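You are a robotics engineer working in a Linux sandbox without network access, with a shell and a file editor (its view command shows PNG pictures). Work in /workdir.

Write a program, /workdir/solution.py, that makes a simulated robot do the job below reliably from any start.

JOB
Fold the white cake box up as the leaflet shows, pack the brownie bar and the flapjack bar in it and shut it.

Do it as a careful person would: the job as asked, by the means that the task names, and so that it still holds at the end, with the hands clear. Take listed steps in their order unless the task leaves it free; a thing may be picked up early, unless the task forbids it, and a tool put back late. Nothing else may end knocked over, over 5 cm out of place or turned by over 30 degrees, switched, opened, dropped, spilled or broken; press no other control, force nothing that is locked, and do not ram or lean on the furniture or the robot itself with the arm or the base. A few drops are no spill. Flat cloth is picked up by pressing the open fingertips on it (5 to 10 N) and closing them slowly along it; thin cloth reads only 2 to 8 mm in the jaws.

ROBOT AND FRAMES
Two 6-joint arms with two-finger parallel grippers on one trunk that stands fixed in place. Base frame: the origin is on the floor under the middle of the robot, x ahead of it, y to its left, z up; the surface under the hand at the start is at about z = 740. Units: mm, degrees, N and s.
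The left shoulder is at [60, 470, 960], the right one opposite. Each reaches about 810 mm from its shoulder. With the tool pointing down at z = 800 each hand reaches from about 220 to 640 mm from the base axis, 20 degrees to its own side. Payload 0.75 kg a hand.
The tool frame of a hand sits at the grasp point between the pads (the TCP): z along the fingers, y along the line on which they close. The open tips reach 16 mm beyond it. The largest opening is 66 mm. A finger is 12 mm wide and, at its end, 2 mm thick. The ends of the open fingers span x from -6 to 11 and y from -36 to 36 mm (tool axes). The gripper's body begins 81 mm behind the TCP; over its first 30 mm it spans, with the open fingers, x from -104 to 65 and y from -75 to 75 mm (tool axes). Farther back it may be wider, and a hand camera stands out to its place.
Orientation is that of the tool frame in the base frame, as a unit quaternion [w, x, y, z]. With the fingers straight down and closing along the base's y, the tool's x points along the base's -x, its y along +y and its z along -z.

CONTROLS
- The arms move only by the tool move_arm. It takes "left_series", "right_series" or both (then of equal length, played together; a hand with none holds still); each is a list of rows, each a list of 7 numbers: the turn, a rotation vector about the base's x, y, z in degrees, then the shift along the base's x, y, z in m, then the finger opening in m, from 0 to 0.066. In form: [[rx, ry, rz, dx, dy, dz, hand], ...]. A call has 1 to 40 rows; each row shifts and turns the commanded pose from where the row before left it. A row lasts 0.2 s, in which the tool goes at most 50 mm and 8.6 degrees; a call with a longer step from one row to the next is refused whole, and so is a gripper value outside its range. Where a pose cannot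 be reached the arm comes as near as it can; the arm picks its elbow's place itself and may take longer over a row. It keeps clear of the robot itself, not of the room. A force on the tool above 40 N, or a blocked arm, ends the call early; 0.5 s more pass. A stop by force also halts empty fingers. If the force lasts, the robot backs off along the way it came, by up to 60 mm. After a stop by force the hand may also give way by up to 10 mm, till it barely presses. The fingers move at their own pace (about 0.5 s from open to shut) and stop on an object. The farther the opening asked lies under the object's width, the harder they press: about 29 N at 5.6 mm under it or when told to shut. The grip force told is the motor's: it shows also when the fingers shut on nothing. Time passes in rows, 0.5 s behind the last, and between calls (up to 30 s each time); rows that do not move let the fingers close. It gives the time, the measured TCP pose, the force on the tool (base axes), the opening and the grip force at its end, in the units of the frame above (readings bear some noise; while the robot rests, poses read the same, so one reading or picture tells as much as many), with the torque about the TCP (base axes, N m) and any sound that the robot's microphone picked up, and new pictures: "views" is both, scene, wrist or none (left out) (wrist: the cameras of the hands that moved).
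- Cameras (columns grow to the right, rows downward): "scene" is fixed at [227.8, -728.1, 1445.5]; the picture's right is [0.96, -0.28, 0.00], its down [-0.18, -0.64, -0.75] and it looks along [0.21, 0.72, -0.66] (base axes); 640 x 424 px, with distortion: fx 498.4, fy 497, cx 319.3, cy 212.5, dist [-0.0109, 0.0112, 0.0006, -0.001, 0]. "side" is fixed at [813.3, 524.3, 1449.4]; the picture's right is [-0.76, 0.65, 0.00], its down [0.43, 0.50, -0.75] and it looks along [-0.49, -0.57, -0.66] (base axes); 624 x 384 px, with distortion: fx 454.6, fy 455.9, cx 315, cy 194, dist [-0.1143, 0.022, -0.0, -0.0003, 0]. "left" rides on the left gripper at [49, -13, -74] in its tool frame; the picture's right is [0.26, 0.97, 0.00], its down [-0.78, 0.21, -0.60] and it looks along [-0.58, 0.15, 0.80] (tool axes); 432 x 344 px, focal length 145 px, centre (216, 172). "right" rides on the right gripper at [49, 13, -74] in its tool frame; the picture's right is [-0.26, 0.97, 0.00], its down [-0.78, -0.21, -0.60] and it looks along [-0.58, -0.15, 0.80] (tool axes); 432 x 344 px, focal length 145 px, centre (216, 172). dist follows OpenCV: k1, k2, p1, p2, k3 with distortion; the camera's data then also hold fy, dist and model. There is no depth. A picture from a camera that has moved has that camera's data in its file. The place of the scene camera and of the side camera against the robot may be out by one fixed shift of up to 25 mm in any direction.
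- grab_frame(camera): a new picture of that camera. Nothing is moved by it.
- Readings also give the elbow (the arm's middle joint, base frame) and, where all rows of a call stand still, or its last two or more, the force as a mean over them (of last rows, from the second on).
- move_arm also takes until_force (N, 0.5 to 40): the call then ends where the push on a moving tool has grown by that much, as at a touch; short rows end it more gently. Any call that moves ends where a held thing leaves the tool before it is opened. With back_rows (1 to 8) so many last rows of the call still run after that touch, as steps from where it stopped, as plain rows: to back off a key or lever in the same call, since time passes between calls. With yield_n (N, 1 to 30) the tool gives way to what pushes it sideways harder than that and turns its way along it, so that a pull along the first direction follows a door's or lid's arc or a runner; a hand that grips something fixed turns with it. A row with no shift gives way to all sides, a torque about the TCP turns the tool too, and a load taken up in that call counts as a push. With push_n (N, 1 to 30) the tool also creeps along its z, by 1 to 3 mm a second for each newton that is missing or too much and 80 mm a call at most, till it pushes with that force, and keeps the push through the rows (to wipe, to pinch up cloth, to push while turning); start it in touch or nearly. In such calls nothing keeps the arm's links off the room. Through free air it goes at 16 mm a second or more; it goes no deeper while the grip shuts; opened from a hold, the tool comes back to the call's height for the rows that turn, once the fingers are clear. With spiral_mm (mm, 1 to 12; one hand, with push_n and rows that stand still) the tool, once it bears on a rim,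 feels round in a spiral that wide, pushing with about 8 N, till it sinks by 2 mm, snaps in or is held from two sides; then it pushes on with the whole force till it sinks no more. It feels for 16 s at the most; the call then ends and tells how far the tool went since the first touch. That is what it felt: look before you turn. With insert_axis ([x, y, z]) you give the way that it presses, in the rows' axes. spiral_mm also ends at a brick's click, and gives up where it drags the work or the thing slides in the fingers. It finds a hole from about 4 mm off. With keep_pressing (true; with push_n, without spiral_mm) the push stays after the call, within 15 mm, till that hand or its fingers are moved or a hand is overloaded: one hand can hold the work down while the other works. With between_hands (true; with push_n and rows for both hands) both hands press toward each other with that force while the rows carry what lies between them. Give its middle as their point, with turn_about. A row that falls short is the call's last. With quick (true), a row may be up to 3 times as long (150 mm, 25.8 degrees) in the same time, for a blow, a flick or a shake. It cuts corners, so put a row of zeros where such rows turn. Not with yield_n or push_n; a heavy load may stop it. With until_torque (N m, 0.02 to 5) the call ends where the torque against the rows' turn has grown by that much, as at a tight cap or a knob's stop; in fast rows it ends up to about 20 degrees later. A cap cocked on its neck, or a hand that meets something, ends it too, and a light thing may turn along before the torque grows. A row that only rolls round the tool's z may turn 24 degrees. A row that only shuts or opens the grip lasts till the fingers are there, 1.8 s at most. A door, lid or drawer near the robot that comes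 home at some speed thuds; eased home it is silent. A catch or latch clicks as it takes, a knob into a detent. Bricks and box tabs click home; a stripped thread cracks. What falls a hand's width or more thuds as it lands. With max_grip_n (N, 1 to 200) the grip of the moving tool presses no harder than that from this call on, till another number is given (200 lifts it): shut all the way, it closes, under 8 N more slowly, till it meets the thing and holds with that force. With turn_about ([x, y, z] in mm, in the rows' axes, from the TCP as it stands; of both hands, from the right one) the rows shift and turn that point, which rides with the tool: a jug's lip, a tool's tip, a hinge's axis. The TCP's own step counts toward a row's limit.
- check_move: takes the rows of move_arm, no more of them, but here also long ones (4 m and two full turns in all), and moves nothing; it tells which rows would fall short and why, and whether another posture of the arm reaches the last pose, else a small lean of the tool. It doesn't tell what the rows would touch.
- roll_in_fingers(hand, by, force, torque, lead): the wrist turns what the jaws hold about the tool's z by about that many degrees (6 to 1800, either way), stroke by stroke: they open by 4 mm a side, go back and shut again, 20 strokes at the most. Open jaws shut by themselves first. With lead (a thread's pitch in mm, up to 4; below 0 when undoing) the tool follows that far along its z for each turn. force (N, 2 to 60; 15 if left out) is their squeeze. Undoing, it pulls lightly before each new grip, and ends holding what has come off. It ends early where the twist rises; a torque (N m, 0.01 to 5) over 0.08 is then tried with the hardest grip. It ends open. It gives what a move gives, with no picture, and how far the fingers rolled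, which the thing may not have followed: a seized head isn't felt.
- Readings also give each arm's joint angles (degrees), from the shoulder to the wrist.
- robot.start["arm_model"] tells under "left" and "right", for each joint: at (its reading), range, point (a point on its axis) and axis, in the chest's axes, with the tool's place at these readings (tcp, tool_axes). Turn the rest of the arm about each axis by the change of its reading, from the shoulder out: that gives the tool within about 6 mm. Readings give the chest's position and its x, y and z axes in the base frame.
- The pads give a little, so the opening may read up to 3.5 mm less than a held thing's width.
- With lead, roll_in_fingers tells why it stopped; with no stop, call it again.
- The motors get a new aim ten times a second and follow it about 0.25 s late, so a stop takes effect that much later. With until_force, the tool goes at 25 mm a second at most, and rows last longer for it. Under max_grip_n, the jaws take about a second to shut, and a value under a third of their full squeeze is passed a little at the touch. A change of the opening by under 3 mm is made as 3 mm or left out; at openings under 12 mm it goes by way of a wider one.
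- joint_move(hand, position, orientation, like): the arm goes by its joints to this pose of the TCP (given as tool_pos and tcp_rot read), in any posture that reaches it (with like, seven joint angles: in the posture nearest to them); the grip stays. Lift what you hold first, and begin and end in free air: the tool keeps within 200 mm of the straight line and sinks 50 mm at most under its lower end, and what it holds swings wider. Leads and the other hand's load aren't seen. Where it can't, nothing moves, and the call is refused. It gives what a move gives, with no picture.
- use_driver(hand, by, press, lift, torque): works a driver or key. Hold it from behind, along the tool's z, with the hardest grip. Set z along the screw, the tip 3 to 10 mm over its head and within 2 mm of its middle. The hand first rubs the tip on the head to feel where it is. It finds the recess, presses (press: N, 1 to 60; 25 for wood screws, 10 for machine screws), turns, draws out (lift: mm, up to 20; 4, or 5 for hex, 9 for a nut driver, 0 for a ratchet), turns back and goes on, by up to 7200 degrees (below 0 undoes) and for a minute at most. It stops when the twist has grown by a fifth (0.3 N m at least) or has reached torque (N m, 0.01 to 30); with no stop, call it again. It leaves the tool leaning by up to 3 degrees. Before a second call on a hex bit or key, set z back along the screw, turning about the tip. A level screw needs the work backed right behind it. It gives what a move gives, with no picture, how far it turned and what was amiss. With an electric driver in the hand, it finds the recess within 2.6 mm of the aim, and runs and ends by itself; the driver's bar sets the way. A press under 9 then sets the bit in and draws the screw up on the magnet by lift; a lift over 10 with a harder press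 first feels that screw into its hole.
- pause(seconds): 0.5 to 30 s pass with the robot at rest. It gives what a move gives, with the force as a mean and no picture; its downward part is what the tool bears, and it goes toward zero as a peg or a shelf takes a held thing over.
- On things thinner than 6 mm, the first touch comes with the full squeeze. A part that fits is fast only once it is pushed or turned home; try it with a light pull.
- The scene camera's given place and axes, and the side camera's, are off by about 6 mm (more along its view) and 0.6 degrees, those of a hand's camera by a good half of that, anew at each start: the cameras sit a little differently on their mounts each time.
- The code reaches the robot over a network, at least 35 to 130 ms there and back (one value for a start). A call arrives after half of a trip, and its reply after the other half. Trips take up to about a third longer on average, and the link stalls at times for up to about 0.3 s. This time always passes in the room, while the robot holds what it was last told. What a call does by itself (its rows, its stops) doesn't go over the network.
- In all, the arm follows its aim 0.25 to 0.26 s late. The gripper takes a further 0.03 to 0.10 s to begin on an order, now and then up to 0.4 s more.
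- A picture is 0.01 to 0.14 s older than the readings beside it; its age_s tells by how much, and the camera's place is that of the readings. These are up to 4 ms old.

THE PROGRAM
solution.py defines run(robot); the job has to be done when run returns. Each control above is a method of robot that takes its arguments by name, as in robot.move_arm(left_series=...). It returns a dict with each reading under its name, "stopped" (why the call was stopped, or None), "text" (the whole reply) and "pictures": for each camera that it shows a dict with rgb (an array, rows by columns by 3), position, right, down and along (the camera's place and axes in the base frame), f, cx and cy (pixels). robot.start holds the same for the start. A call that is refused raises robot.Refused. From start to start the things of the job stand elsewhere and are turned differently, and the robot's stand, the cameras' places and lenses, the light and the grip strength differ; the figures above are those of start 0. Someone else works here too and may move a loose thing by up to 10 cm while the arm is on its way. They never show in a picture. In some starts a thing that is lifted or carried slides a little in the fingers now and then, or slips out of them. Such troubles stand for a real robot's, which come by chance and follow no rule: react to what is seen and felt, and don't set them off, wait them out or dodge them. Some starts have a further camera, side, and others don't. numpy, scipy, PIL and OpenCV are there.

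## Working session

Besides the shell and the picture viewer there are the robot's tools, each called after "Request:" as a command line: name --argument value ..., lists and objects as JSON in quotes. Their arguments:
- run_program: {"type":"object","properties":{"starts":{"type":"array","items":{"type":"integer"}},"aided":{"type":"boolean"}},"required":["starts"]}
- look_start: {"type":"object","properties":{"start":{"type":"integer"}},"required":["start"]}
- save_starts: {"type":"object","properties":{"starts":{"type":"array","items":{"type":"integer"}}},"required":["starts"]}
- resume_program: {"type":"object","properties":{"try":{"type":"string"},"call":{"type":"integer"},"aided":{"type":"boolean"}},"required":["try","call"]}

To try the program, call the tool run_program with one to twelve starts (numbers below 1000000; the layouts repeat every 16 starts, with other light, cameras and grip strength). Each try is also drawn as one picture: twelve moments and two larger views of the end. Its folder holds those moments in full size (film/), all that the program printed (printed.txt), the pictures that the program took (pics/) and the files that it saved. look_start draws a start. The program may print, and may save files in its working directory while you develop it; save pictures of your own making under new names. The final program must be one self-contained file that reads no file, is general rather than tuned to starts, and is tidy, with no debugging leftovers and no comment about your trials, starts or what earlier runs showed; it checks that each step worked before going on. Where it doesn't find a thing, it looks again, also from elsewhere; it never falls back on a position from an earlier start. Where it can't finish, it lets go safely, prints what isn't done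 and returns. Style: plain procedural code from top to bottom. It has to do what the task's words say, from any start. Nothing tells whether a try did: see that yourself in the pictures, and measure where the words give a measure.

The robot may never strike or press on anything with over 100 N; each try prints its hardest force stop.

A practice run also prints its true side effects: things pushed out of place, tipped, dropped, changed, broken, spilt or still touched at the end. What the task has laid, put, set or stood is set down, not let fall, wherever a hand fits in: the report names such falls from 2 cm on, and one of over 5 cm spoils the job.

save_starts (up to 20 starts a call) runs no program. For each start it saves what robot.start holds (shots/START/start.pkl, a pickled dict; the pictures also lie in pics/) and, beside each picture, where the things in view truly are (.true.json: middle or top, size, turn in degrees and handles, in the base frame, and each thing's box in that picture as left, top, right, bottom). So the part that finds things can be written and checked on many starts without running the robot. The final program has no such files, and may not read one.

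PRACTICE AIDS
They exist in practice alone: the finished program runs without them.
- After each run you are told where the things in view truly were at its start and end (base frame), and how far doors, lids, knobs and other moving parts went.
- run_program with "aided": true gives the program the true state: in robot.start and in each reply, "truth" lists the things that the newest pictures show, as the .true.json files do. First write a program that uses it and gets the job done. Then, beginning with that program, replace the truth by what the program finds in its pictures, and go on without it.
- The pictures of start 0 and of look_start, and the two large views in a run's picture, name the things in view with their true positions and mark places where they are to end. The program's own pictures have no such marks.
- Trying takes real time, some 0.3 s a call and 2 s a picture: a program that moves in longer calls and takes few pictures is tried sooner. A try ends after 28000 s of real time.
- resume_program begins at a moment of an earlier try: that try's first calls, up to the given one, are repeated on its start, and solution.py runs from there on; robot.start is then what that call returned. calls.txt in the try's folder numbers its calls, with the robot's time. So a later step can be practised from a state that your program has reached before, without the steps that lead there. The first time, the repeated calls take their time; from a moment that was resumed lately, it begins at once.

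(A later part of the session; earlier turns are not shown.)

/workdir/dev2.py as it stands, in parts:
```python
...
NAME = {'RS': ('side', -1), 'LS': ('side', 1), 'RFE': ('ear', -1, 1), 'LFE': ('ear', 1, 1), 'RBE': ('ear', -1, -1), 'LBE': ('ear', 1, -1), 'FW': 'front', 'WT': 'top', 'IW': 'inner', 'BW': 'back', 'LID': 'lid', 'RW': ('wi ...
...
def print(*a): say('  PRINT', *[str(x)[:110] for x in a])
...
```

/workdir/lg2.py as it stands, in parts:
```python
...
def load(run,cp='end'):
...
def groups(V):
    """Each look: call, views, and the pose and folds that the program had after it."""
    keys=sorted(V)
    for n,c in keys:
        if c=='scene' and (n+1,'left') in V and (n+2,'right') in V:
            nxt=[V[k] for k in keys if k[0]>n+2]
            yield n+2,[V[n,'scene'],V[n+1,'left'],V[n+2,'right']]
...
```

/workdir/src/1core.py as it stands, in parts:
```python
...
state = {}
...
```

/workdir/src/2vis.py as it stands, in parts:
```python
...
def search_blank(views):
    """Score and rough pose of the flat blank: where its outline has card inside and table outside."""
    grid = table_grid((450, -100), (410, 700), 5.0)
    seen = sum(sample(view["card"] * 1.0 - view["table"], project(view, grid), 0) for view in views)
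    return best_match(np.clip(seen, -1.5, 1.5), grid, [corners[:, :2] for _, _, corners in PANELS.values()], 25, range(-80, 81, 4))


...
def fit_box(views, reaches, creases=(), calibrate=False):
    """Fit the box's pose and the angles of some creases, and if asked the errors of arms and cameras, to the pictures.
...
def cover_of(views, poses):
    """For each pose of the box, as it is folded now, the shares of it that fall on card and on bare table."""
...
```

```bash
cd /workdir && cat src/4fold.py
```

```text
# ---------------------------------------------------------------- flaps

# For each flap: the point of its crease at which it is lifted, and its length from there.
FLAPS = {("side", -1): ((-81.5, -55), 53.5), ("side", 1): ((81.5, -55), 53.5), "inner": ((0, 146.3), 52.5),
         ("wing", -1): ((-77.1, -245), 45.3), ("wing", 1): ((77.1, -245), 45.3), "flap": ((0, -303), 44.9)}


def hold(hand, along, lean=0.65):
    """Keep the card down with the shut fingertips, at this place on its middle line."""
    if state[hand]["push"].any() and np.linalg.norm(tip_of(hand) - to_base(state["box"], (0, along, 0))) < 20:
        return
    z, y = ((0.1, -lean, -1), -ALONG_X) if hand == "left" else ((0, lean, -1), ALONG_X)
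    let_go(hand)
    travel(hand, at((0, along, 16), z, y))
    locate_box()
    move(**{hand: at((0, along, 16), z, y)})
    settle(hand, within=2, tries=1)
    move(**{hand: at((0, along, 2), z, y)}, step=4, free=False)
    bear(hand, 20 * DOWN)


def lift_flap(name):
    """Pin the card beside a crease with one fingertip, take the flat flap's edge on the other pad, and tip the hand."""
    (hinge, length), outward, shift = FLAPS[name], PANELS[name][1], np.zeros(3)
    hand, pin, angle = ("left", 4.5, 36) if name == "inner" else ("right", 6.0, 38 if name == "flap" else 40)
    y, wide = ALONG_Y if outward[1] else -ALONG_X, length + pin + 5
    level = (2.4, 3.4, 1.6, 2.9, 4.0, 2.0)[state["attempt"] % 6]     # the tilt that puts the outer tip on the table

    def fingers(tipped, height, opening, press=0.0, width=None):
        z = DOWN + np.tan(np.radians(tipped - level)) * outward
        p, R, _ = at([*hinge, height] - pin * outward, z, y, width or opening, -np.sign(outward @ y))
        return p + shift, R, opening, press * DOWN

    def pinch(tipped):
        return fingers(tipped, 2, length + pin - 14, 22 + 12 * (outward[0] > 0), length + pin * np.cos(np.radians(tipped)))

    if hand == "right":
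        rest("left")
    travel(hand, fingers(0, 25, wide), 70)
    locate_box()
    move(**{hand: fingers(0, 14, wide)})
    for _ in range(4):
        settle(hand)
        move(**{hand: [fingers(0, 2, wide), fingers(0, 2, wide, 22)]}, step=4, free=False)
        off = (miss_of(hand) + shift) * [1, 1, 0]
        if abs(off @ place_of(state["box"])[1] @ outward) < 2:
            break
        shift -= 0.8 * off
        move(**{hand: [fingers(0, 3, wide), fingers(0, 14, wide)]}, step=4, free=False)
    else:
        return False
    move(**{hand: [pinch(0)] * 5}, free=False, max_grip_n=9)
    squeeze = move(**{hand: [pinch(a) for a in np.linspace(3, angle, 10)]}, free=False)[hand + "_grip_force"]
    move(**{hand: [fingers(angle, 3, wide - 4, 4), fingers(angle, 10, wide)]}, step=8, free=False, max_grip_n=200)
    move(**{hand: fingers(angle / 2, 70, 66)}, step=15)
    state["folds"][name] = 17 if squeeze > 3 else 5
    return squeeze > 3


def pad_by(hinge, outward, y, opening=66, tilt=5.0):
    """Waypoints for the pad of an open hand beside a flap: by distance outward from its hinge, height and push."""
    def pad(distance, height, push=(0, 0)):
        z = DOWN - np.tan(np.radians(tilt)) * outward
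        pose = at([*hinge, height] + distance * outward, z, y, opening, np.sign(outward @ y))
        return *pose, place_of(state["box"])[1] @ (push[0] * outward - push[1] * DOWN)

    return pad


def fold_over(pad, length, angle, push):
    """Catch the lifted edge of a flap on the right pad, lead it over to an angle and let the crease set there."""
    def over(a, force):
        c, s = np.cos(np.radians(a)), np.sin(np.radians(a))
        return pad((length - 9) * c + 1.5 * s, 1.5 + (length - 9) * s - 1.5 * c, (-force * s, force * c))

    travel("right", pad(length + 8, 14), 75)
    move(right=[pad(length + 8, 1), pad(length - 2, 1)], step=8, free=False)
    arc = [over(a, max(0, a - 70) / 18) for a in (10, 25, 45, 70, 90, 105, 125, 140) if a < angle - 8]
    move(right=arc + [over(angle - 8, push)], step=5, free=False)
    dwell(2)
    move(right=over(angle, push), step=2, free=False)
    dwell()
    move(right=[over(angle - 20, 0), over(angle - 55, 0), pad(35, length + 15)], step=10)


def fold_flap(name):
    """Bend a side or a lid wing so far that it springs back to square.

    The lid's flap is bent less: its spring against the front wall is what keeps the lid shut."""
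    (hinge, length), outward = FLAPS[name], PANELS[name][1]
    enough = 55 if name == "flap" else 80
    if locate_box(name) < enough:
        if state["folds"][name] < 12 and state["attempt"] and not lift_flap(name):
            return False
        if name == "flap":
            hold("left", -185, 0.55)
            fold_over(pad_by(hinge, outward, ALONG_Y, 25, 35), length, 115, 3)
        elif name[0] == "wing":
            hold("left", -185, 0.55)
            fold_over(pad_by((hinge[0], -268), outward, ALONG_X), length, 155, 7)
        else:
            hold("left", 35)
            fold_over(pad_by(hinge, outward, ALONG_X), length, 158, 7)
            state["folds"].update({("ear", name[1], end): -32 for end in (-1, 1)})
        locate_box(name)
    return state["folds"][name] >= enough


# ---------------------------------------------------------------- ears

def fold_ear(side, end):
    """Sweep an ear round with the inner finger, well past square, while the outer finger backs the side wall."""
    def fingers(inner, outer, along, height, lean=0.8):
        z = (-0.012 * max(0, inner - 105) * (side < 0), -lean * end, -1)
        return at((side * (inner + outer) / 2, end * (83.2 + along), height), z, -end * ALONG_X, outer - inner)

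    def sweep(a, outer=0, lean=0.8):
        across, along = 45 * np.sin(np.radians(a)), 45 * np.cos(np.radians(a))
        inner = 82.7 - across + 1.5 * np.sign(along)
        return fingers(inner, max(inner, outer), along + 7, 13 + across * (0.12 if a <= 90 else 0.08), lean)

    hand, name = "left" if end > 0 else "right", ("ear", side, end)
    hold(*(("right", -25) if end > 0 else ("left", 100)))
    travel(hand, fingers(130, 130, 95, 45), 90)
    locate_box()
    move(**{hand: [fingers(130, 130, 72, 15), fingers(130, 130, 46, 13)]}, step=10)
    move(**{hand: [sweep(-10), sweep(10), sweep(30, 70), sweep(50, 90), sweep(70, 94), sweep(88, 93, 0.55)]}, step=8, free=False)
    move(**{hand: [sweep(105, 88, 0.3), sweep(120, 85, 0.3), sweep(135, 85, 0.3), sweep(149, 85, 0.3)]}, step=6, free=False)
    dwell()
    move(**{hand: [fingers(inner, 85, -30, 15, 0.3) for inner in (47, 38, 29, 20, 17, 17)]}, free=False)
    reply = move(**{hand: [fingers(22, 88, -33, 25, 0.3), fingers(24, 90, -30, 75, 0.3)]}, step=15, views="wrist")
    state["folds"][name] = read_ear(views_in(reply)[0], name)
    return state["folds"][name] >= 65


def draw_box():
    """Draw the box to the place for its front wall, with the hand that holds it down."""
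    clear_bars()
    hold("left", 100)
    shift, (p, R) = np.array([*(state["front"] - state["box"])[:2], 0]), state["left"]["goal"]
    force = 8 * unit(shift) + 20 * DOWN
    move(left=[(p, R, None, force), (p + shift, R, None, force), (p + shift, R, None, 20 * DOWN)], step=10, free=False)
    state["box"] = state["box"] + [*(tip_of("left") - p - R @ TIP)[:2], 0]
    rest("left")
    locate_box()
    return lies_at(state["front"], 15 + 3 * state["attempt"], 15)


# ---------------------------------------------------------------- the front wall

def jaws(lower, upper, push=(0, 0)):
    """Waypoint of the left hand with its two fingertips at these (Y, Z) in the middle of the box."""
    across = np.subtract(lower, upper)
    pose = at((0, *np.add(lower, upper) / 2), (0, across[1], -across[0]), (0, *across), np.linalg.norm(across))
    return *pose, place_of(state["box"])[1] @ [0, *push]


def raise_front():
    """Get a finger under the inner wall's lifted edge and lead the front wall up against the ears."""
    if locate_box("front") < 20:
        hold("right", -25)
        if state["attempt"] and not lift_flap("inner"):
            return False
        pad = pad_by((0, 86.7), ALONG_Y, ALONG_Y, 52, 45)
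        travel("left", pad(125, 35), 70)
        move(left=pad(122, 6), step=10, free=False)
        move(left=[pad(103, 4), pad(99, 14)], step=6, free=False)
        arc = ((93, 25), (90, 40), (88, 55), (88, 70), (88, 85), (88, 95))
        move(left=[pad(r * np.cos(np.radians(a)), r * np.sin(np.radians(a))) for r, a in arc], step=10, free=False)
        dwell(3)
        move(left=[pad(40, 85), pad(90, 90), pad(125, 90)], step=15)
        locate_box("front")
    return state["folds"]["front"] >= 20


def roll_front():
    """Stand the front wall up with one finger, roll its top and the inner wall over the ears with the other, and lock it."""
    def rising(angle, opening):
        angle, tilt = np.radians([angle, 48])
        upper = np.array([86.7 + 94 * np.cos(angle), 1.5 + 94 * np.sin(angle)])
        return jaws(upper + opening * np.array([np.cos(tilt), -np.sin(tilt)]), upper)

    if state["attempt"]:
        locate_box("front", "top", "inner")
    hold("right", -25)
    travel("left", jaws((205.1, 69.9), (205, 70)), 70)
    move(left=jaws((185.1, 54.9), (185, 55)), step=15)
    move(left=[rising(angle, opening) for angle, opening in ((35, 0.1), (55, 15), (70, 35), (85, 55))], step=10, free=False)
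    for lower, upper in (((110, 55), (68, 95)), ((98, 46), (52, 85)), ((95, 38), (42, 70)), ((94, 30), (38, 52)),
                         ((93, 22), (43, 32)), ((99, 16), (49, 20)), ((105, 11), (55, 12))):
        move(left=jaws(lower, upper), step=6, degrees=4, free=False)
    state["folds"].update(front=90, top=90, inner=90)
    seat_tabs()
    rest("left")
    return locate_box("front", "top", "inner") > 78 and (state["clicks"] >= 2 or state["attempt"] >= 2)


def seat_tabs():
    """Pinch the inner wall against the front wall, then push it down till its tabs click into the floor."""
    def astride(y, height, tilt, opening=0):
        return at((0, y, height), (0, np.tan(np.radians(tilt)), -1), ALONG_Y, opening)

    def rim(x, height, press=0.0):
        return *at((x, 82, height), DOWN, ALONG_X), press * DOWN

    for _ in range(6):
        grip("left", 45)
        move(left=astride(81, 14, 10, 45), free=False)
        grip("left", 0)
        move(left=astride(82, 15, -2), degrees=2, free=False)
        if state["left"]["width"] < 11:
            break
    else:
        raise Failed("the inner wall doesn't go in")
    grip("left", 0, 12)
    move(left=[(*astride(83, 12, 0), 20 * DOWN), (*astride(83, 5, 0), 24 * DOWN)], step=2, free=False)
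    bear("left", np.zeros(3))
    grip("left", 30)
    move(left=[astride(82, 75, 0, 30), rim(0, 75)], step=15)
    for x in (0, -45, 45):
        move(left=rim(x, 66))
        move(left=[rim(x, 57), rim(x, 55, 20)], step=4, free=False)
        move(left=[rim(x, 57), rim(x, 68)], step=4, free=False)
        if state["clicks"] >= 2:
            break


def on_front(height, opening=0.0, tipped=0.0):
    """Waypoint of the left fingers astride the front wall, with the box tipped over its front edge."""
    R = turn([-np.radians(tipped), 0, 0])
    return at([0, 88.2, 0] + R @ [0, -4.8, height], R @ DOWN, ALONG_Y, opening)


def take_front(height, force):
    """Grip the rolled front wall with the left hand."""
    travel("left", on_front(75, 40), 90)
    locate_box()
    move(left=on_front(75, 40))
    settle("left", within=2)
    move(left=on_front(height, 40), step=10)
    if not 5 < grip("left", 0, force) < 13:
        raise Failed("the front wall isn't between the fingers")


def shift_box():
    """Take the box by its front wall and slide it to the place for its lid."""
    clear_bars()
    take_front(30, 15)
    state["box"] = state["lid"].copy()
    move(left=on_front(30), step=10, degrees=3)
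    settle("left", within=2)
    grip("left", 40)
    move(left=on_front(90, 40), step=15)
    rest("left")
    locate_box()
    return lies_at(state["lid"], 12 + 2 * state["attempt"], 4 + state["attempt"])


# ---------------------------------------------------------------- the back wall and the lid

FROM_BEHIND = (0, 1, -1)    # the right fingers' direction when they work on the lid's outside


def on_panel(name, point, **folds):
    """Where a point of the flat blank lies in the box frame with some creases at other angles."""
    origin, axes = folded(BASE, {**state["folds"], **folds})[name]
    return origin + axes @ point - [0, 0, TABLE]


def raise_back():
    """Lead the back wall up to square by the lid's flap, then lay the lid out again for its wings to be folded."""
    def fingers(back, lid, opening, finger):
        point = on_panel("flap", (0, -325, 1.5 + 2.5 * finger), back=back, lid=lid)
        return at(np.maximum(point, [0, -400, 1 + 0.7 * opening * (finger > 0)]), FROM_BEHIND, ALONG_Y, opening, finger)

    def below(y, height):
        return at((0, y, height), FROM_BEHIND, ALONG_Y, 40, -1)

    if state["attempt"] and locate_box("back") < 4 and not lift_flap("flap"):
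        return False
    hold("left", 0)
    travel("right", below(-360, 25), 75)
    move(right=[below(-358, 5), below(-336, 3)], step=8, free=False)
    for arc in ((4, 10, 20), (30, 40, 50, 60), (70, 80, 90)):
        move(right=[fingers(a, min(20, 0.6 * a), 40, -1) for a in arc], step=15, free=False)
    risen = locate_box("back", "lid") > 70
    way_down = [fingers(70, 12, 40, -1), fingers(55, 8, 40, -1)] + [fingers(a, 0, 40, 1) for a in (45, 35, 25, 15)]
    move(right=way_down, step=25, free=False)
    move(right=[fingers(8, 0, 16, 1), fingers(0, 0, 16, 1)], step=10, free=False)
    state["folds"].update(back=1, lid=0)
    dwell()
    hold("left", -185, 0.55)
    move(right=[below(-330, 2), below(-365, 4), below(-375, 50)], step=15, free=False)
    return risen


def behind_lid(back, lid, along=70.0):
    """Waypoint of the shut right fingertips on the outside of the lid."""
    return at(on_panel("lid", (0, -139.7 - along, -2), back=back, lid=lid), FROM_BEHIND, -ALONG_X)


def stand_lid():
    """Tip the box forward to get a finger under its lid, and set the back wall's crease so that the lid stays up."""
    rest(*HANDS)
    if locate_box("back", "lid") < 28:
        travel("right", at((0, -345, 15), FROM_BEHIND, -ALONG_X), 100)
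        settle("right", within=2)
        take_front(25, 20)
        move(left=[on_front(25, 0, a) for a in (5, 10, 15, 20)], degrees=3, free=False)
        move(right=at((0, -275, 8), FROM_BEHIND, -ALONG_X), step=12, free=False)
        move(left=[on_front(25, 0, a) for a in (15, 10, 5, 0)], degrees=3, free=False)
        for arc in ((15, 25, 35, 45), (55, 65, 75, 85, 92)):
            move(right=[behind_lid(a, min(20, 0.5 * a), 135) for a in arc], step=15, free=False)
        dwell()
        move(right=[behind_lid(a, 8, 135) for a in (75, 60, 45, 30, 20)], step=20, free=False)
        grip("left", 40)
        move(left=on_front(90, 40), right=drawn_back("right"), step=15)
        rest(*HANDS)
        locate_box("back", "lid")
    return state["folds"]["back"] >= 28


def lies_in_box(pose):
    return np.abs(from_base(state["box"], to_base(pose, BAR_OUTLINE))[:, :2]).max() < 88


def pack(name, along):
    """Lay a bar across the box's floor at this place."""
    views = views_in(rest(*HANDS, views="both"))
    locate_box()
    pose = find_bar(name, views)
    if not lies_in_box(pose):
        spot = np.array([*to_base(state["box"], (0, along, 0))[:2], state["box"][2] + 90])
        carry_bar(name, pose, [spot], CARD, 72)
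    score, pose = search_bar(overlook(state["box"]), name, state["box"], CARD)
    return score > 0.4 and lies_in_box(pose)


def lead_lid():
    """With the left fingers on the rim, push the back wall up and the lid over till its flap nears the front wall."""
    def rim(y, height, press=0.0):
        return *at((0, y, height), (0.1, -1, -1), -ALONG_X), press * DOWN

    travel("left", rim(84, 70), 110)
    locate_box()
    move(left=rim(84, 70))
    settle("left", within=2)
    move(left=[rim(84, 58), rim(84, 56, 12)], step=4, free=False)
    travel("right", behind_lid(20, 0, 120), 120)
    move(right=behind_lid(20, 0))
    settle("right", within=2)
    move(right=[behind_lid(a, min(20, 0.3 * a)) for a in (35, 45, 55, 65, 75, 85, 91)], step=20, free=False)
    for arc in ((30, 36), (42, 48), (55, 62)):
        move(right=[behind_lid(91, a) for a in arc], step=8, free=False)
    move(left=[rim(84, 58), rim(90, 62), rim(150, 90), rim(150, 150)], step=12, free=False)


def tuck_flap():
    """With the right fingers behind the box, pinch the flap in over the lid's corner and press the lid home."""
    def corner(lid, flap, gap=0.0):
        return jaws(on_panel("flap", (0, -334, -gap), back=89, lid=lid, flap=flap)[1:],
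                    on_panel("lid", (0, -278, -gap), back=89, lid=lid)[1:])

    def behind(y, height):
        return at((0, y, height), FROM_BEHIND, -ALONG_X)

    p, R, opening, _ = corner(69, 70, 8)
    move(left=swing("left", (p - 25 * R[:, 2], R, opening)), right=behind_lid(91, 65), step=20)
    settle("left", within=1.5)
    move(left=corner(69, 70), step=5, free=False)
    move(right=[behind_lid(91, 55), behind(-104, 72), behind(-102, 36), behind(-91, 36)], step=10, free=False)
    for lid, flap in ((69, 82), (69, 93), (69, 104), (69, 116), (73, 116), (77, 116)):
        move(left=corner(lid, flap), step=3, degrees=3, free=False)
    move(left=[jaws((82, 62), (46, 84)), jaws((83, 61), (48, 72)), jaws((82.5, 59), (50, 59))], step=3, degrees=3, free=False)
    move(left=jaws((82.5, 55), (50, 55), (0, -12)), step=3, free=False)
    dwell()
    move(left=[jaws((82.5, 58), (50, 58)), jaws((82.5, 100), (50, 100))], right=[behind(-105, 40), behind(-130, 80)],
         step=8, free=False)


def is_shut():
    rest(*HANDS)
    return locate_box("back", "lid") + state["folds"]["lid"] > 172


def shut():
    if not is_shut():
        lead_lid()
        tuck_flap()
        state["folds"].update(back=88, lid=92, flap=87)
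        dwell(5)
        return is_shut()
    return True
```

```bash
cd /workdir && cat src/5run.py; cat dev2.py; cat s2.sh; cat lg2.py
```

```text
# ---------------------------------------------------------------- the job

ATTEMPTS = 7
# Each part of the job with its steps; a step looks first, acts, and returns whether it has worked.
JOB = [("finding the flat box", [(calibrate, SURVEY[::2]), (choose_places,)]),
       ("sliding it to where both hands reach it", [(bring_blank,), (calibrate, SURVEY)]),
       ("raising its sides", [(step, ("side", side)) for step in (lift_flap, fold_flap) for side in (-1, 1)]),
       ("folding its ears in", [(fold_ear, 1, -1), (fold_ear, -1, -1), (draw_box,), (fold_ear, 1, 1), (fold_ear, -1, 1)]),
       ("raising its front wall", [(lift_flap, "inner"), (lift_flap, "inner"), (raise_front,)]),
       ("locking its inner wall", [(roll_front,)]),
       ("raising its back wall", [(shift_box,), (lift_flap, ("wing", -1)), (lift_flap, ("wing", 1)), (lift_flap, "flap"),
                                  (raise_back,)]),
       ("folding the lid's wings and flap", [(fold_flap, ("wing", -1)), (fold_flap, ("wing", 1)), (fold_flap, "flap"),
                                             (stand_lid,)]),
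       ("packing the brownie bar", [(pack, "brownie", 22)]),
       ("packing the flapjack bar", [(pack, "flapjack", -40)]),
       ("shutting the box", [(shut,)])]


def back_off():
    """Let go of whatever the fingers touch, and take both hands out of the way."""
    for _ in range(3):
        try:
            low = [hand for hand in HANDS if tip_of(hand)[2] < TABLE + 200]
            for hand in low:
                bear(hand, np.zeros(3))
                grip(hand, min(66, state[hand]["width"] + 15) if state[hand]["width"] > 2 else 0)
            if low:
                move(**{hand: drawn_back(hand) for hand in low}, step=12)
            rest(*HANDS)
            return
        except (Failed, state["robot"].Refused) as trouble:
            print("Backing off:", trouble)


def carry_out(step, *arguments):
    """Repeat a step till it has worked, backing off whenever it is cut short."""
    state["firmness"] = 1.0
    for state["attempt"] in range(ATTEMPTS):
        try:
            if step(*arguments):
                return True
        except (Failed, state["robot"].Refused) as trouble:
            print("Cut short:", trouble)
            back_off()
    return False


def run(robot):
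    set_up(robot)
    for index, (_, steps) in enumerate(JOB):
        if not all(carry_out(*step) for step in steps):
            back_off()
            print("Not done: " + ", ".join(part for part, _ in JOB[index:]) + ".")
            return
    print("The box is folded, packed and shut.")


# ---------------------------------------------------------------- development harness
import pickle, time
np.set_printoptions(precision=1, suppress=True, linewidth=250)
OUT = open('out.txt', 'w'); LOG = []; NCALL = [0]; TRUTH = {}; KEEP = [True]; PEAK = [0, '']; G = globals()
def say(*a):
    OUT.write(' '.join(f'{x:.2f}' if isinstance(x, (float, np.floating)) else str(x) for x in a) + '\n'); OUT.flush()
def truth(r):
    t = r.get('truth', [])
    if isinstance(t, dict): t = t['things']
    return {a['name'].replace('white cake box ', '').replace('white cake ', ''): a for a in t}
SHORT = {'right side': 'RS', 'left side': 'LS', 'right front ear': 'RFE', 'left front ear': 'LFE', 'right back ear': 'RBE', 'left back ear': 'LBE', 'front wall': 'FW', 'wall top': 'WT', 'inner wall': 'IW', 'back wall': 'BW', 'lid': 'LID', 'right lid wing': 'RW', 'left lid wing': 'LW', 'lid flap': 'LF'}
NAME = {'RS': ('side', -1), 'LS': ('side', 1), 'RFE': ('ear', -1, 1), 'LFE': ('ear', 1, 1), 'RBE': ('ear', -1, -1), 'LBE': ('ear', 1, -1), 'FW': 'front', 'WT': 'top', 'IW': 'inner', 'BW': 'back', 'LID': 'lid', 'RW': ('wing', -1), 'LW': ('wing', 1), 'LF': 'flap'}
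BYNAME = {v: k for k, v in NAME.items()}; SHOWN = {}
def true_angles(): return {s: TRUTH[k]['now'] for k, s in SHORT.items() if k in TRUTH}
def changed():
    out = [(s, a) for s, a in true_angles().items() if abs(a - SHOWN.get(s, 0)) > 1.5]; SHOWN.update(out)
    return ' '.join(f'{s}={a:.0f}' for s, a in out)
def dbox():
    b = TRUTH.get('box')
    return f"dbox {np.r_[b['centre'][:2], (b['yaw'] + 360) % 360 - 180] - state.get('box', 0)}{' tilt %s' % b['tilt'] if b.get('tilt') else ''}" if b else ''
def where():
    import traceback
    return '>'.join(f'{f.name}:{f.lineno}' for f in traceback.extract_stack() if 'solution' in f.filename and f.lineno < HARNESS and f.name not in ('run', 'carry_out', 'send', 'move', '<genexpr>', '<module>'))
class Spy:
    def __init__(s, robot): s.robot = robot; s.start = s.last = s.arm = robot.start; s.Refused = robot.Refused
    def __getattr__(s, n):
        def f(**k):
            r = getattr(s.robot, n)(**k); NCALL[0] += 1
            if 'left_wrist_force' in r:
                s.arm = r
                for h in HANDS:
                    F = np.linalg.norm(r[h + '_wrist_force'])
                    if F > PEAK[0]: PEAK[:] = F, h[0] + ' ' + where()
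            if r.get('pictures'):
                TRUTH.update(truth(r))
                if KEEP[0]: LOG.append((NCALL[0], r, {h: state[h]['q'].copy() for h in HANDS}, state.get('box'), dict(state['folds']), where()))
            if r.get('stopped'): say('  STOP', NCALL[0], where(), r['stopped'][:95], *[np.round(r[h + '_wrist_force']) for h in HANDS])
            if r.get('heard'): say('  HEARD', NCALL[0], r['heard'], where())
            if 'short' in r.get('text', ''): say('  TEXT', NCALL[0], [l[:160] for l in r['text'].split('\n') if 'short' in l])
            s.last = r
            if HOOK[0] and n == 'move_arm': HOOK[0](r)
            return r
        return f
HOOK = [None]
def tell(tag, *hands, pic=False):
    if pic: state['robot'].grab_frame(camera='scene')
    B = place_of(state['box'])[1]; r = state['robot'].arm
    say(f"  #{NCALL[0]} {tag}", *[f"{h[0].upper()} tip={from_base(state['box'], tip_of(h))} miss={B.T @ miss_of(h)} F={(B.T @ r[h + '_wrist_force']).round()} w={state[h]['width']:.0f} g={r[h + '_grip_force']:.1f}" for h in hands], *([dbox(), changed()] if pic else []))
def trace(*names, pic=True, views=None):
    """Log the hands after each move that is made inside these functions."""
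    plain = G['move']
    def move(*a, **k):
        w = where(); on = any(n + ':' in w for n in names) and not any(n + ':' in w for n in ('travel', 'rest', 'settle'))
        if on and views and 'views' not in k: k['views'] = views
        r = plain(*a, **k)
        if on: tell(w.split('>')[-1], *[h for h in HANDS if k.get(h) is not None], pic=pic)
        return r
    G['move'] = move
def wrap(name, after):
    plain = G[name]
    def f(*a, **k):
        r = plain(*a, **k); after(r, *a, **k); return r
    f.__name__ = name; G[name] = f
SHARE = [0]
wrap('share_of', lambda r, v, kind, poses: SHARE.__setitem__(0, r[0]) if len(poses) == 1 else None)
wrap('locate_box', lambda r, *c: say(f'  #{NCALL[0]} located', state['box'], dbox(), f'bare {SHARE[0]:.3f}', *[f"{BYNAME[n]} {state['folds'][n]:.0f}/{true_angles().get(BYNAME[n], -99):.0f}" for n in c], '|', changed()))
wrap('read_ear', lambda r, v, n: say(f'  #{NCALL[0]} ear {BYNAME[n]} {r}/{true_angles().get(BYNAME[n], -99):.0f}'))
def _bar(r, views, name, *a):
    t = TRUTH.get(name + ' bar'); say(f'  #{NCALL[0]} bar', name, r[0], r[1], 'true', *([t['centre'], t['yaw'] % 180, t.get('tilt')] if t else []))
wrap('search_bar', _bar)
wrap('plan_carry', lambda r, *a: say('  plan', r))
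wrap('grip', lambda r, h, o, *f: say(f'  #{NCALL[0]} grip', where().split('>')[-1], r, state['robot'].arm[h + '_grip_force']) if o == 0 else None)
wrap('search_box', lambda r, *a: say('  SEARCH', state['box'], '->', r))
def print(*a): say('  PRINT', *[str(x)[:110] for x in a])
def save(name): pickle.dump((NCALL[0], {k: v for k, v in state.items() if k != 'robot'}), open(f'cp_{name}.pkl', 'wb'))
def label(step): return step[0].__name__ + ''.join(' ' + BYNAME.get(a, str(a)) for a in step[1:] if not isinstance(a, list))
def go(robot, checkpoint=None, last=99, first=None):
    robot = Spy(robot); start = 0
    if checkpoint:
        NCALL[0], d = pickle.load(open('/workdir/runs/%s/cp_%s.pkl' % checkpoint, 'rb')); state.update(d); state['robot'] = robot; start = checkpoint[1] + 1
    else: set_up(robot)
    steps = [s for _, part in JOB for s in part]
    try:
        for i, step in list(enumerate(steps))[start if first is None else first:last + 1]:
            def logged(*a, f=G[step[0].__name__]):
                if state['attempt']: say('  RETRY', label(step), state['attempt'])
                return f(*a)
            PEAK[0] = 0; t = time.process_time(); ok = carry_out(logged, *step[1:]); robot.grab_frame(camera='scene'); save(i)
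            say('STEP', i, label(step), 'ok' if ok else 'FAILED', f"call {NCALL[0]} t={robot.arm['t']:.0f} cpu={time.process_time() - t:.0f} peak {PEAK[0]:.0f} {PEAK[1]} |", changed(), *([state[p] for p in WORK] if i == 1 else []))
            if not ok: back_off(); break
    finally:
        say('END', ' '.join(f'{s}={a:.0f}' for s, a in true_angles().items()), *[from_base((*TRUTH['box']['centre'][:2], TRUTH['box']['yaw'] + 180), np.array(TRUTH[b + ' bar']['centre'], float)).round() for b in BARS if b + ' bar' in TRUTH])
        save('end'); pickle.dump(LOG, open('log.pkl', 'wb'))
#!/bin/bash
# compact summary of a run call: s2.sh [NNN]
n=${1:-$(ls -d /workdir/runs/* | tail -1 | xargs basename | cut -c1-3)}
for d in /workdir/runs/${n}_*; do echo "== $(basename $d) $(grep STEP $d/out.txt | tail -1 | cut -d' ' -f2-8)"
grep -E 'STOP|RETRY|FAILED|PRINT|SEARCH|TEXT|END|HEARD' $d/out.txt | grep -v 'HEARD.*click' | grep -v 'PRINT.*stopped in' | sed -E 's/stopped in //; s/the force on the tool passed its limit//; s/\(the read[^[]*//; s/^ +//' | cut -c1-150; grep -A8 Traceback $d/printed.txt | tail -4; done
# offline access to a run's log (new harness)
import pickle,sys,glob
exec(''.join(open(f).read() for f in sorted(glob.glob('/workdir/src/*.py'))))
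np.set_printoptions(precision=1,suppress=True,linewidth=250)
exec('\n'.join(l for l in open('/workdir/dev2.py') if l.startswith(('SHORT','NAME'))))
def truth(r):
    t = r.get('truth', [])
    if isinstance(t, dict): t = t['things']
    return {a['name'].replace('white cake box ', '').replace('white cake ', ''): a for a in t}
def load(run,cp='end'):
    state.clear(); state.update(pickle.load(open(f'/workdir/runs/{run}/cp_{cp}.pkl','rb'))[1]); V={}
    for n,r,q,b,f,w in pickle.load(open(f'/workdir/runs/{run}/log.pkl','rb')):
        for h in HANDS: state[h]['q']=q[h]
        t=truth(r); take_readings(r)
        for v in views_in(r):
            v.update(truth=t,est=b,folds=f,where=w,ang={s:t[k]['now'] for k,s in SHORT.items() if k in t})
            if 'box' in t: v['box']=np.r_[t['box']['centre'][:2],(t['box']['yaw']+360)%360-180]
            V[n,v['name']]=v
    return V
def groups(V):
    """Each look: call, views, and the pose and folds that the program had after it."""
    keys=sorted(V)
    for n,c in keys:
        if c=='scene' and (n+1,'left') in V and (n+2,'right') in V:
            nxt=[V[k] for k in keys if k[0]>n+2]
            yield n+2,[V[n,'scene'],V[n+1,'left'],V[n+2,'right']]
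def draw(v,s=2):
    im=cv2.resize((255*(v['rgb']/255)**.7).astype('u1')[...,::-1].copy(),None,fx=s,fy=s)
    for n,(o,A) in folded(state['box'],state['folds']).items():
        for p in project(v,o+BORDERS[n][0]@A.T):
            if abs(p).max()<2000: cv2.circle(im,tuple(((p+.5)*s).astype(int).tolist()),1,(0,0,255),-1)
    return im
```

```bash
cd /workdir && cat t10.py t11.py; ls runs | tail -5; du -sh runs; df -h . | tail -1
```

```text
exec(open('lg2.py').read())
import time
rng=np.random.default_rng(0)
for run in sys.argv[1:]:
    V=load(run); ang={}
    for n,vs in groups(V):
        for v in vs: ang.update(v['ang'])
        if n<150 and n%3: continue
        state['folds']=dict(vs[0]['folds']); 
        for s,a in ang.items():
            if abs(a-state['folds'].get(NAME[s],0))>15 and s in vs[0]['ang']: state['folds'][NAME[s]]=a
        state['box']=vs[0]['box'].copy(); a0=fit_box(vs,(20,14,8,4,3)); good=state['box'].copy(); c,t=cover_of(vs,[good]); out=f"{n} {vs[0]['where'].split('>')[-3][:10]:10s} {t[0]/(c[0]+t[0]):.3f} {a0} |"
        for r in (25,45,90):
            a=rng.uniform(0,6.28); state['box']=start=good+[r*np.cos(a),r*np.sin(a),rng.normal()*r/8]; fit_box(vs,(14,8,4,3)); e=np.abs(state['box']-good).max(); c,t=cover_of(vs,[state['box']])
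            if e>3:
                out+=f' e{e:.0f}:{t[0]/(c[0]+t[0]):.3f}'
                if r==90: state['box']=start; state['box']=search_box(vs); fit_box(vs,(14,8,4,3)); out+=f' found {np.abs(state["box"]-good).max():.0f}'
        print(out)
exec(open('lg2.py').read())
V=load(sys.argv[1]); rows=[]
for n in map(int,sys.argv[2:]):
    vs=[vs for m,vs in groups(V) if m==n][0]; nxt=[V[k] for k in sorted(V) if k[0]>n][0]
    state['folds']=vs[0]['folds']; state['box']=vs[0]['est']; fit_box(vs,(14,8,4,3)); print(state['box'],vs[0]['box'],vs[0]['ang'],{k:round(a) for k,a in state['folds'].items()})
    ims=[]
    for v in vs:
        v['rgb'][v['table']]*=[.6,1,.6]; im=draw(v,1.2); ims.append(np.pad(im,((0,520-im.shape[0]),(0,0),(0,0))))
    rows.append(np.hstack(ims))
cv2.imwrite('v/a.png',np.vstack(rows))
062_start4
062_start5
063_start4
064_start6
064_start9
4.1G	runs
/dev/vda        252G  5.5G   76G   7% /
```

```bash
cd /workdir && cat > t12.py <<'E'
exec(open('lg2.py').read())
rng=np.random.default_rng(0)
def per(vs):
    out=[]
    for v in vs:
        c,t=cover_of([v],[state['box']]); out.append(t[0]/(c[0]+t[0]+0.05))
    return np.array(out)
np.set_printoptions(precision=2)
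for run in sys.argv[1:]:
    V=load(run); ang={}
    for n,vs in groups(V):
        for v in vs: ang.update(v['ang'])
        if n<150 and n%3: continue
        state['folds']=dict(vs[0]['folds']); 
        for s,a in ang.items():
            if abs(a-state['folds'].get(NAME[s],0))>15 and s in vs[0]['ang']: state['folds'][NAME[s]]=a
        state['box']=vs[0]['box'].copy(); a0=fit_box(vs,(20,14,8,4,3)); good=state['box'].copy(); out=f"{n} {vs[0]['where'].split('>')[-3][:10]:10s} {np.median(per(vs)):.3f} {per(vs).max():.2f} |"
        for r in (25,45,90):
            a=rng.uniform(0,6.28); state['box']=start=good+[r*np.cos(a),r*np.sin(a),rng.normal()*r/8]; fit_box(vs,(14,8,4,3)); e=np.abs(state['box']-good).max()
            if e>3: out+=f' e{e:.0f}:{np.median(per(vs)):.3f}'
        print(out)
E
python3 t12.py 064_start6
```

```text
69 slide:907  0.000 0.00 | e22:0.079 e69:0.047
84 bring_blan 0.000 0.00 | e13:0.053 e83:0.366
87 find_blank 0.000 0.00 | e73:0.418
96 slide:907  0.000 0.00 | e32:0.116 e55:0.105
111 bring_blan 0.000 0.00 | e54:0.157
114 find_blank 0.000 0.00 | e40:0.091 e64:0.244
123 slide:907  0.000 0.00 |
160 lift_flap: 0.000 0.00 | e113:0.213
174 lift_flap: 0.000 0.00 | e40:0.000 e71:0.269
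188 fold_flap: 0.000 0.00 | e82:0.228
192 hold:957   0.000 0.00 | e54:0.127
206 fold_flap: 0.000 0.00 | e48:0.319
210 fold_flap: 0.000 0.00 | e15:0.107 e50:0.238
220 fold_flap: 0.008 0.03 | e44:0.104 e48:0.155
227 hold:957   0.013 0.03 | e60:0.330
234 fold_ear:1 0.023 0.04 | e32:0.364 e91:0.375
245 fold_ear:1 0.004 0.02 | e4:0.033 e89:0.420
262 hold:957   0.004 0.01 | e29:0.106 e87:0.209
273 draw_box:1 0.000 0.00 | e51:0.173
278 hold:957   0.000 0.00 | e12:0.084 e95:0.131
285 fold_ear:1 0.004 0.05 | e44:0.227 e100:0.058
296 fold_ear:1 0.000 0.00 | e23:0.041 e76:0.304
307 lift_flap: 0.000 0.00 | e52:0.000
322 lift_flap: 0.000 0.01 | e4:0.012 e52:0.000
335 raise_fron 0.000 0.00 | e57:0.066
344 raise_fron 0.000 0.00 | e47:0.455
371 roll_front 0.000 0.00 | e68:0.635
381 take_front 0.012 0.08 | e6:0.000 e110:0.391
396 shift_box: 0.000 0.00 | e6:0.047 e54:0.101
402 lift_flap: 0.000 0.00 | e47:0.074
414 lift_flap: 0.000 0.00 | e3:0.000 e74:0.027
426 lift_flap: 0.000 0.00 | e27:0.182 e46:0.282
441 hold:957   0.000 0.00 | e5:0.055 e45:0.252 e80:0.442
453 raise_back 0.000 0.02 | e41:0.011 e79:0.156
462 hold:957   0.000 0.00 | e10:0.179 e110:0.086
474 raise_back 0.000 0.00 | e73:0.277
479 lift_flap: 0.000 0.00 | e71:0.311
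489 hold:957   0.000 0.01 | e16:0.068 e98:0.153
501 raise_back 0.000 0.01 | e44:0.262 e86:0.044
510 hold:957   0.000 0.00 | e47:0.180 e85:0.238
518 fold_flap: 0.000 0.00 | e46:0.221 e48:0.354
528 fold_flap: 0.000 0.00 | e37:0.277 e66:0.350
532 fold_flap: 0.000 0.00 | e63:0.225
542 fold_flap: 0.000 0.00 | e28:0.105 e89:0.383
546 fold_flap: 0.000 0.00 | e62:0.194 e59:0.283
556 fold_flap: 0.000 0.01 | e23:0.054 e88:0.282
563 stand_lid: 0.000 0.00 | e61:0.267
568 take_front 0.018 0.63 | e6:0.000 e78:0.230
585 stand_lid: 0.025 0.38 | e37:0.234 e63:0.261
590 pack:1272  0.000 0.02 | e67:0.166
612 pack:1272  0.000 0.00 | e4:0.000 e58:0.237
632 is_shut:13 0.000 0.01 | e76:0.252
636 lead_lid:1 0.000 0.02 | e17:0.206 e68:0.169
668 is_shut:13 0.014 0.02 | e23:0.220 e92:0.374
```

```bash
cd /workdir && cat > t13.py <<'E'
exec(open('lg2.py').read())
for run in sys.argv[1:]:
    V=load(run); state['folds']={}
    for n,vs in groups(V):
        if 'find_blank' in vs[0]['where']:
            s,p=search_blank(vs); print(run,n,round(s,2),p,vs[0]['box'])
E
python3 t13.py 064_start6 064_start9; grep -v '^  #.*bar' runs/064_start9/out.txt | cut -c1-170 | head -40
```

```text
064_start6 17 2.03 [ 425. -280.  -40.] [ 420. -283.  -39.]
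064_start6 20 2.02 [ 425. -280.  -40.] [ 420. -283.  -39.]
064_start6 77 2.56 [ 410. -150.  -32.] [ 406. -153.  -32.]
064_start6 80 2.56 [ 410. -150.  -32.] [ 406. -153.  -32.]
064_start6 84 2.57 [ 410. -150.  -32.] [ 406. -153.  -32.]
064_start6 87 2.57 [ 410. -150.  -32.] [ 406. -153.  -32.]
064_start6 104 2.67 [405. -80.  -8.] [402. -84.  -7.]
064_start6 107 2.67 [405. -80.  -8.] [402. -84.  -7.]
064_start6 111 2.68 [405. -80.  -8.] [402. -84.  -7.]
064_start6 114 2.68 [405. -80.  -8.] [402. -84.  -7.]
064_start6 131 2.57 [395. -70.   0.] [392. -75.  -2.]
064_start6 134 2.57 [395. -75.   0.] [392. -75.  -2.]
064_start9 17 1.84 [315. -25.  32.] [292. -20.  29.]
064_start9 20 1.85 [315. -25.  32.] [292. -20.  29.]
064_start9 64 1.92 [320. -20.  28.] [292. -20.  29.]
064_start9 67 1.92 [320. -20.  28.] [292. -20.  29.]
064_start9 85 1.93 [325. -15.  28.] [295. -17.  30.]
064_start9 88 1.93 [325. -15.  28.] [295. -17.  30.]
064_start9 106 1.93 [325. -15.  28.] [297. -16.  30.]
064_start9 109 1.93 [325. -15.  28.] [297. -16.  30.]
064_start9 127 1.94 [320. -15.  32.] [298. -14.  30.]
064_start9 130 1.94 [320. -15.  32.] [298. -14.  30.]
064_start9 148 1.94 [325. -10.  28.] [298. -14.  30.]
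064_start9 151 1.94 [325. -10.  28.] [298. -14.  30.]
064_start9 169 1.95 [325. -15.  32.] [300. -13.  30.]
064_start9 172 1.95 [325. -15.  32.] [300. -13.  30.]
STEP 0 calibrate ok call 12 t=61 cpu=2 peak 24 l calibrate:725 | 
STEP 1 choose_places ok call 13 t=61 cpu=0 peak 0 l calibrate:725 |  [ 390. -100.    0.] [390. -20.   0.] [390. 100.   0.]
  plan ('left', array([305., 216.,  60.]), array([430., 330.,  90.]), (0, 0))
  plan ('left', array([305., 216.,  60.]), array([430., 330.,  90.]), (0, 0))
  plan ('left', array([454., 216., 156.]), array([550., 300.,  90.]), (0, 0))
  plan ('left', array([454., 216., 156.]), array([550., 300.,  90.]), (0, 0))
  PRINT Cut short: the right hand can't reach [392.  59. 758.]
  #58 grip back_off:1364 0.00 23.60
  RETRY bring_blank 1
  PRINT Cut short: the right hand can't reach [394.  58. 758.]
  #79 grip back_off:1364 0.00 26.20
  RETRY bring_blank 2
  PRINT Cut short: the right hand can't reach [378.  60. 758.]
  #100 grip back_off:1364 0.00 25.30
  RETRY bring_blank 3
  PRINT Cut short: the right hand can't reach [369.  71. 758.]
  #121 grip back_off:1364 0.00 25.90
  RETRY bring_blank 4
  PRINT Cut short: the right hand can't reach [357.  81. 758.]
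  #142 grip back_off:1364 0.00 26.70
  RETRY bring_blank 5
  PRINT Cut short: the right hand can't reach [356.  81. 758.]
  #163 grip back_off:1364 0.00 25.80
  RETRY bring_blank 6
  PRINT Cut short: the right hand can't reach [345.  79. 758.]
  #184 grip back_off:1364 0.00 22.40
STEP 2 bring_blank FAILED call 187 t=292 cpu=8 peak 23 r bring_blank:935>slide:910 | 
END RS=0 LS=0 RFE=-0 LFE=0 RBE=0 LBE=0 FW=0 WT=-0 IW=-0 BW=-0 LID=0 RW=0 LW=0 LF=0 [279. 217.   9.] [363. 127.   9.]
```

```bash
cd /workdir && cat d2.py; echo ------; cat d3.py; echo -----; cat lay2.py | head -30; ls shots
```

```text
import sys,glob,dry,numpy as np
exec(''.join(open(f).read() for f in sorted(glob.glob('src/*.py'))))
np.set_printoptions(precision=1,suppress=True)
def dead_band(arm,q): return np.zeros((2,6))
def bear(h,f): state[h]['push']=np.array(f,float)
def force_lead(*a): return np.zeros(6)
def locate_box(*c): return 15
def views_in(r): return [0]
def read_ear(*a): return 88
def clear_bars(): rest(*HANDS)
def is_shut(): rest(*HANDS); return False
g0=grip
def grip(h,o,f=200): g0(h,o,f); state[h]['width']=8; return 8
steps=[s for _,p in JOB for s in p]
for dx,dy in [(0,0),(20,-40),(20,40),(-20,-40),(-20,40)]:
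    robot=dry.Dry(globals()); set_up(robot); rest(*HANDS); out=[]
    for p in WORK: state[p]=np.array([*WORK[p][0],0.])+[dx,dy,0]
    state['box']=state['sides'].copy(); state['folds'].update({n:17 for n in list(FLAPS)+['front','back','lid']}); w=np.full(5,999.); q=[999,999]
    for i,s in enumerate(steps):
        if i<4 or s[0] is pack: continue
        state['folds'].update(back=0,lid=0)
        try: s[0](*s[1:])
        except Failed as e: out.append(f'{i} {s[0].__name__}: {e}'); rest(*HANDS)
        if robot.worst[0]<5 or robot.worst[1]<15 or robot.q3<22 or robot.q5<9: out.append(f'{i} {s[0].__name__} hands {robot.worst[0]:.0f} plate {robot.worst[1]:.0f} q3 {robot.q3:.0f} q5 {robot.q5:.0f}')
        robot.reset()
    print((dx,dy),'; '.join(out))
------
exec(open('d2.py').read().split('for dx,dy')[0])
for part,idx,dys in (('sides',[5,7,8,9],(-50,-25,0,20,40)),('front',[11,13,16],(-40,-30,-20,-10,0,40)),('lid',[19,21,23,25,28],(-70,-50,-30,0,20,40))):
  for dx in (0,10,20):
    row=[]
    for dy in dys:
        robot=dry.Dry(globals()); set_up(robot); rest(*HANDS); out=''
        state['box']=np.array([*WORK[part][0],0.])+[dx,dy,0]; state['folds'].update({n:17 for n in list(FLAPS)+['front','back','lid']}); robot.reset()
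        for i in idx:
            s=steps[i]; state['folds'].update(back=0,lid=0)
            try: s[0](*s[1:])
            except Failed as e: out=f'X{i}'; break
        row.append(f'{dy}:'+(out or f'q3={robot.q3:.0f}'))
    print(part,dx,*row)
-----
import pickle,numpy as np,cv2,sys
from fit0 import proj,cam
tiles=[]
K=0.3
v,u=np.mgrid[0:300,0:390]; P=np.c_[((290-v)/K).ravel(),((165-u)/K).ravel(),np.full(u.size,741.)]
for s in range(16):
    st=pickle.load(open(f'shots/{s}/start.pkl','rb')); ims=[]
    for n in st['pictures']:
        p=st['pictures'][n]; C,R=cam(p); uv=proj(p,C,R,P).astype('f4'); uv[((P-C)@R)[:,2]<20]=-9
        im=cv2.remap(p['rgb'],uv[:,0].reshape(u.shape),uv[:,1].reshape(u.shape),1).astype('f4')
        im/=np.percentile(p['rgb'],98); ims.append((n,im))
    d=dict(ims); out=d['scene'].copy()
    for n in ('side','right','left'):
        if n in d:
            m=(out.max(2)<0.2)&(d[n].max(2)>out.max(2)); out[m]=d[n][m]
    im=np.ascontiguousarray((255*out.clip(0,1)**.7).astype('u1')[...,::-1])
    for x in (200,400,600): cv2.line(im,(0,int(290-x*K)),(390,int(290-x*K)),(0,0,255))
    cv2.line(im,(165,0),(165,300),(0,0,255)); cv2.putText(im,str(s),(3,14),0,.5,(0,255,255)); tiles.append(im)
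cv2.imwrite('v/a.png',np.vstack([np.hstack(tiles[i:i+4]) for i in range(0,16,4)]))
0
1
10
11
12
13
14
15
2
3
4
5
6
7
8
9
```

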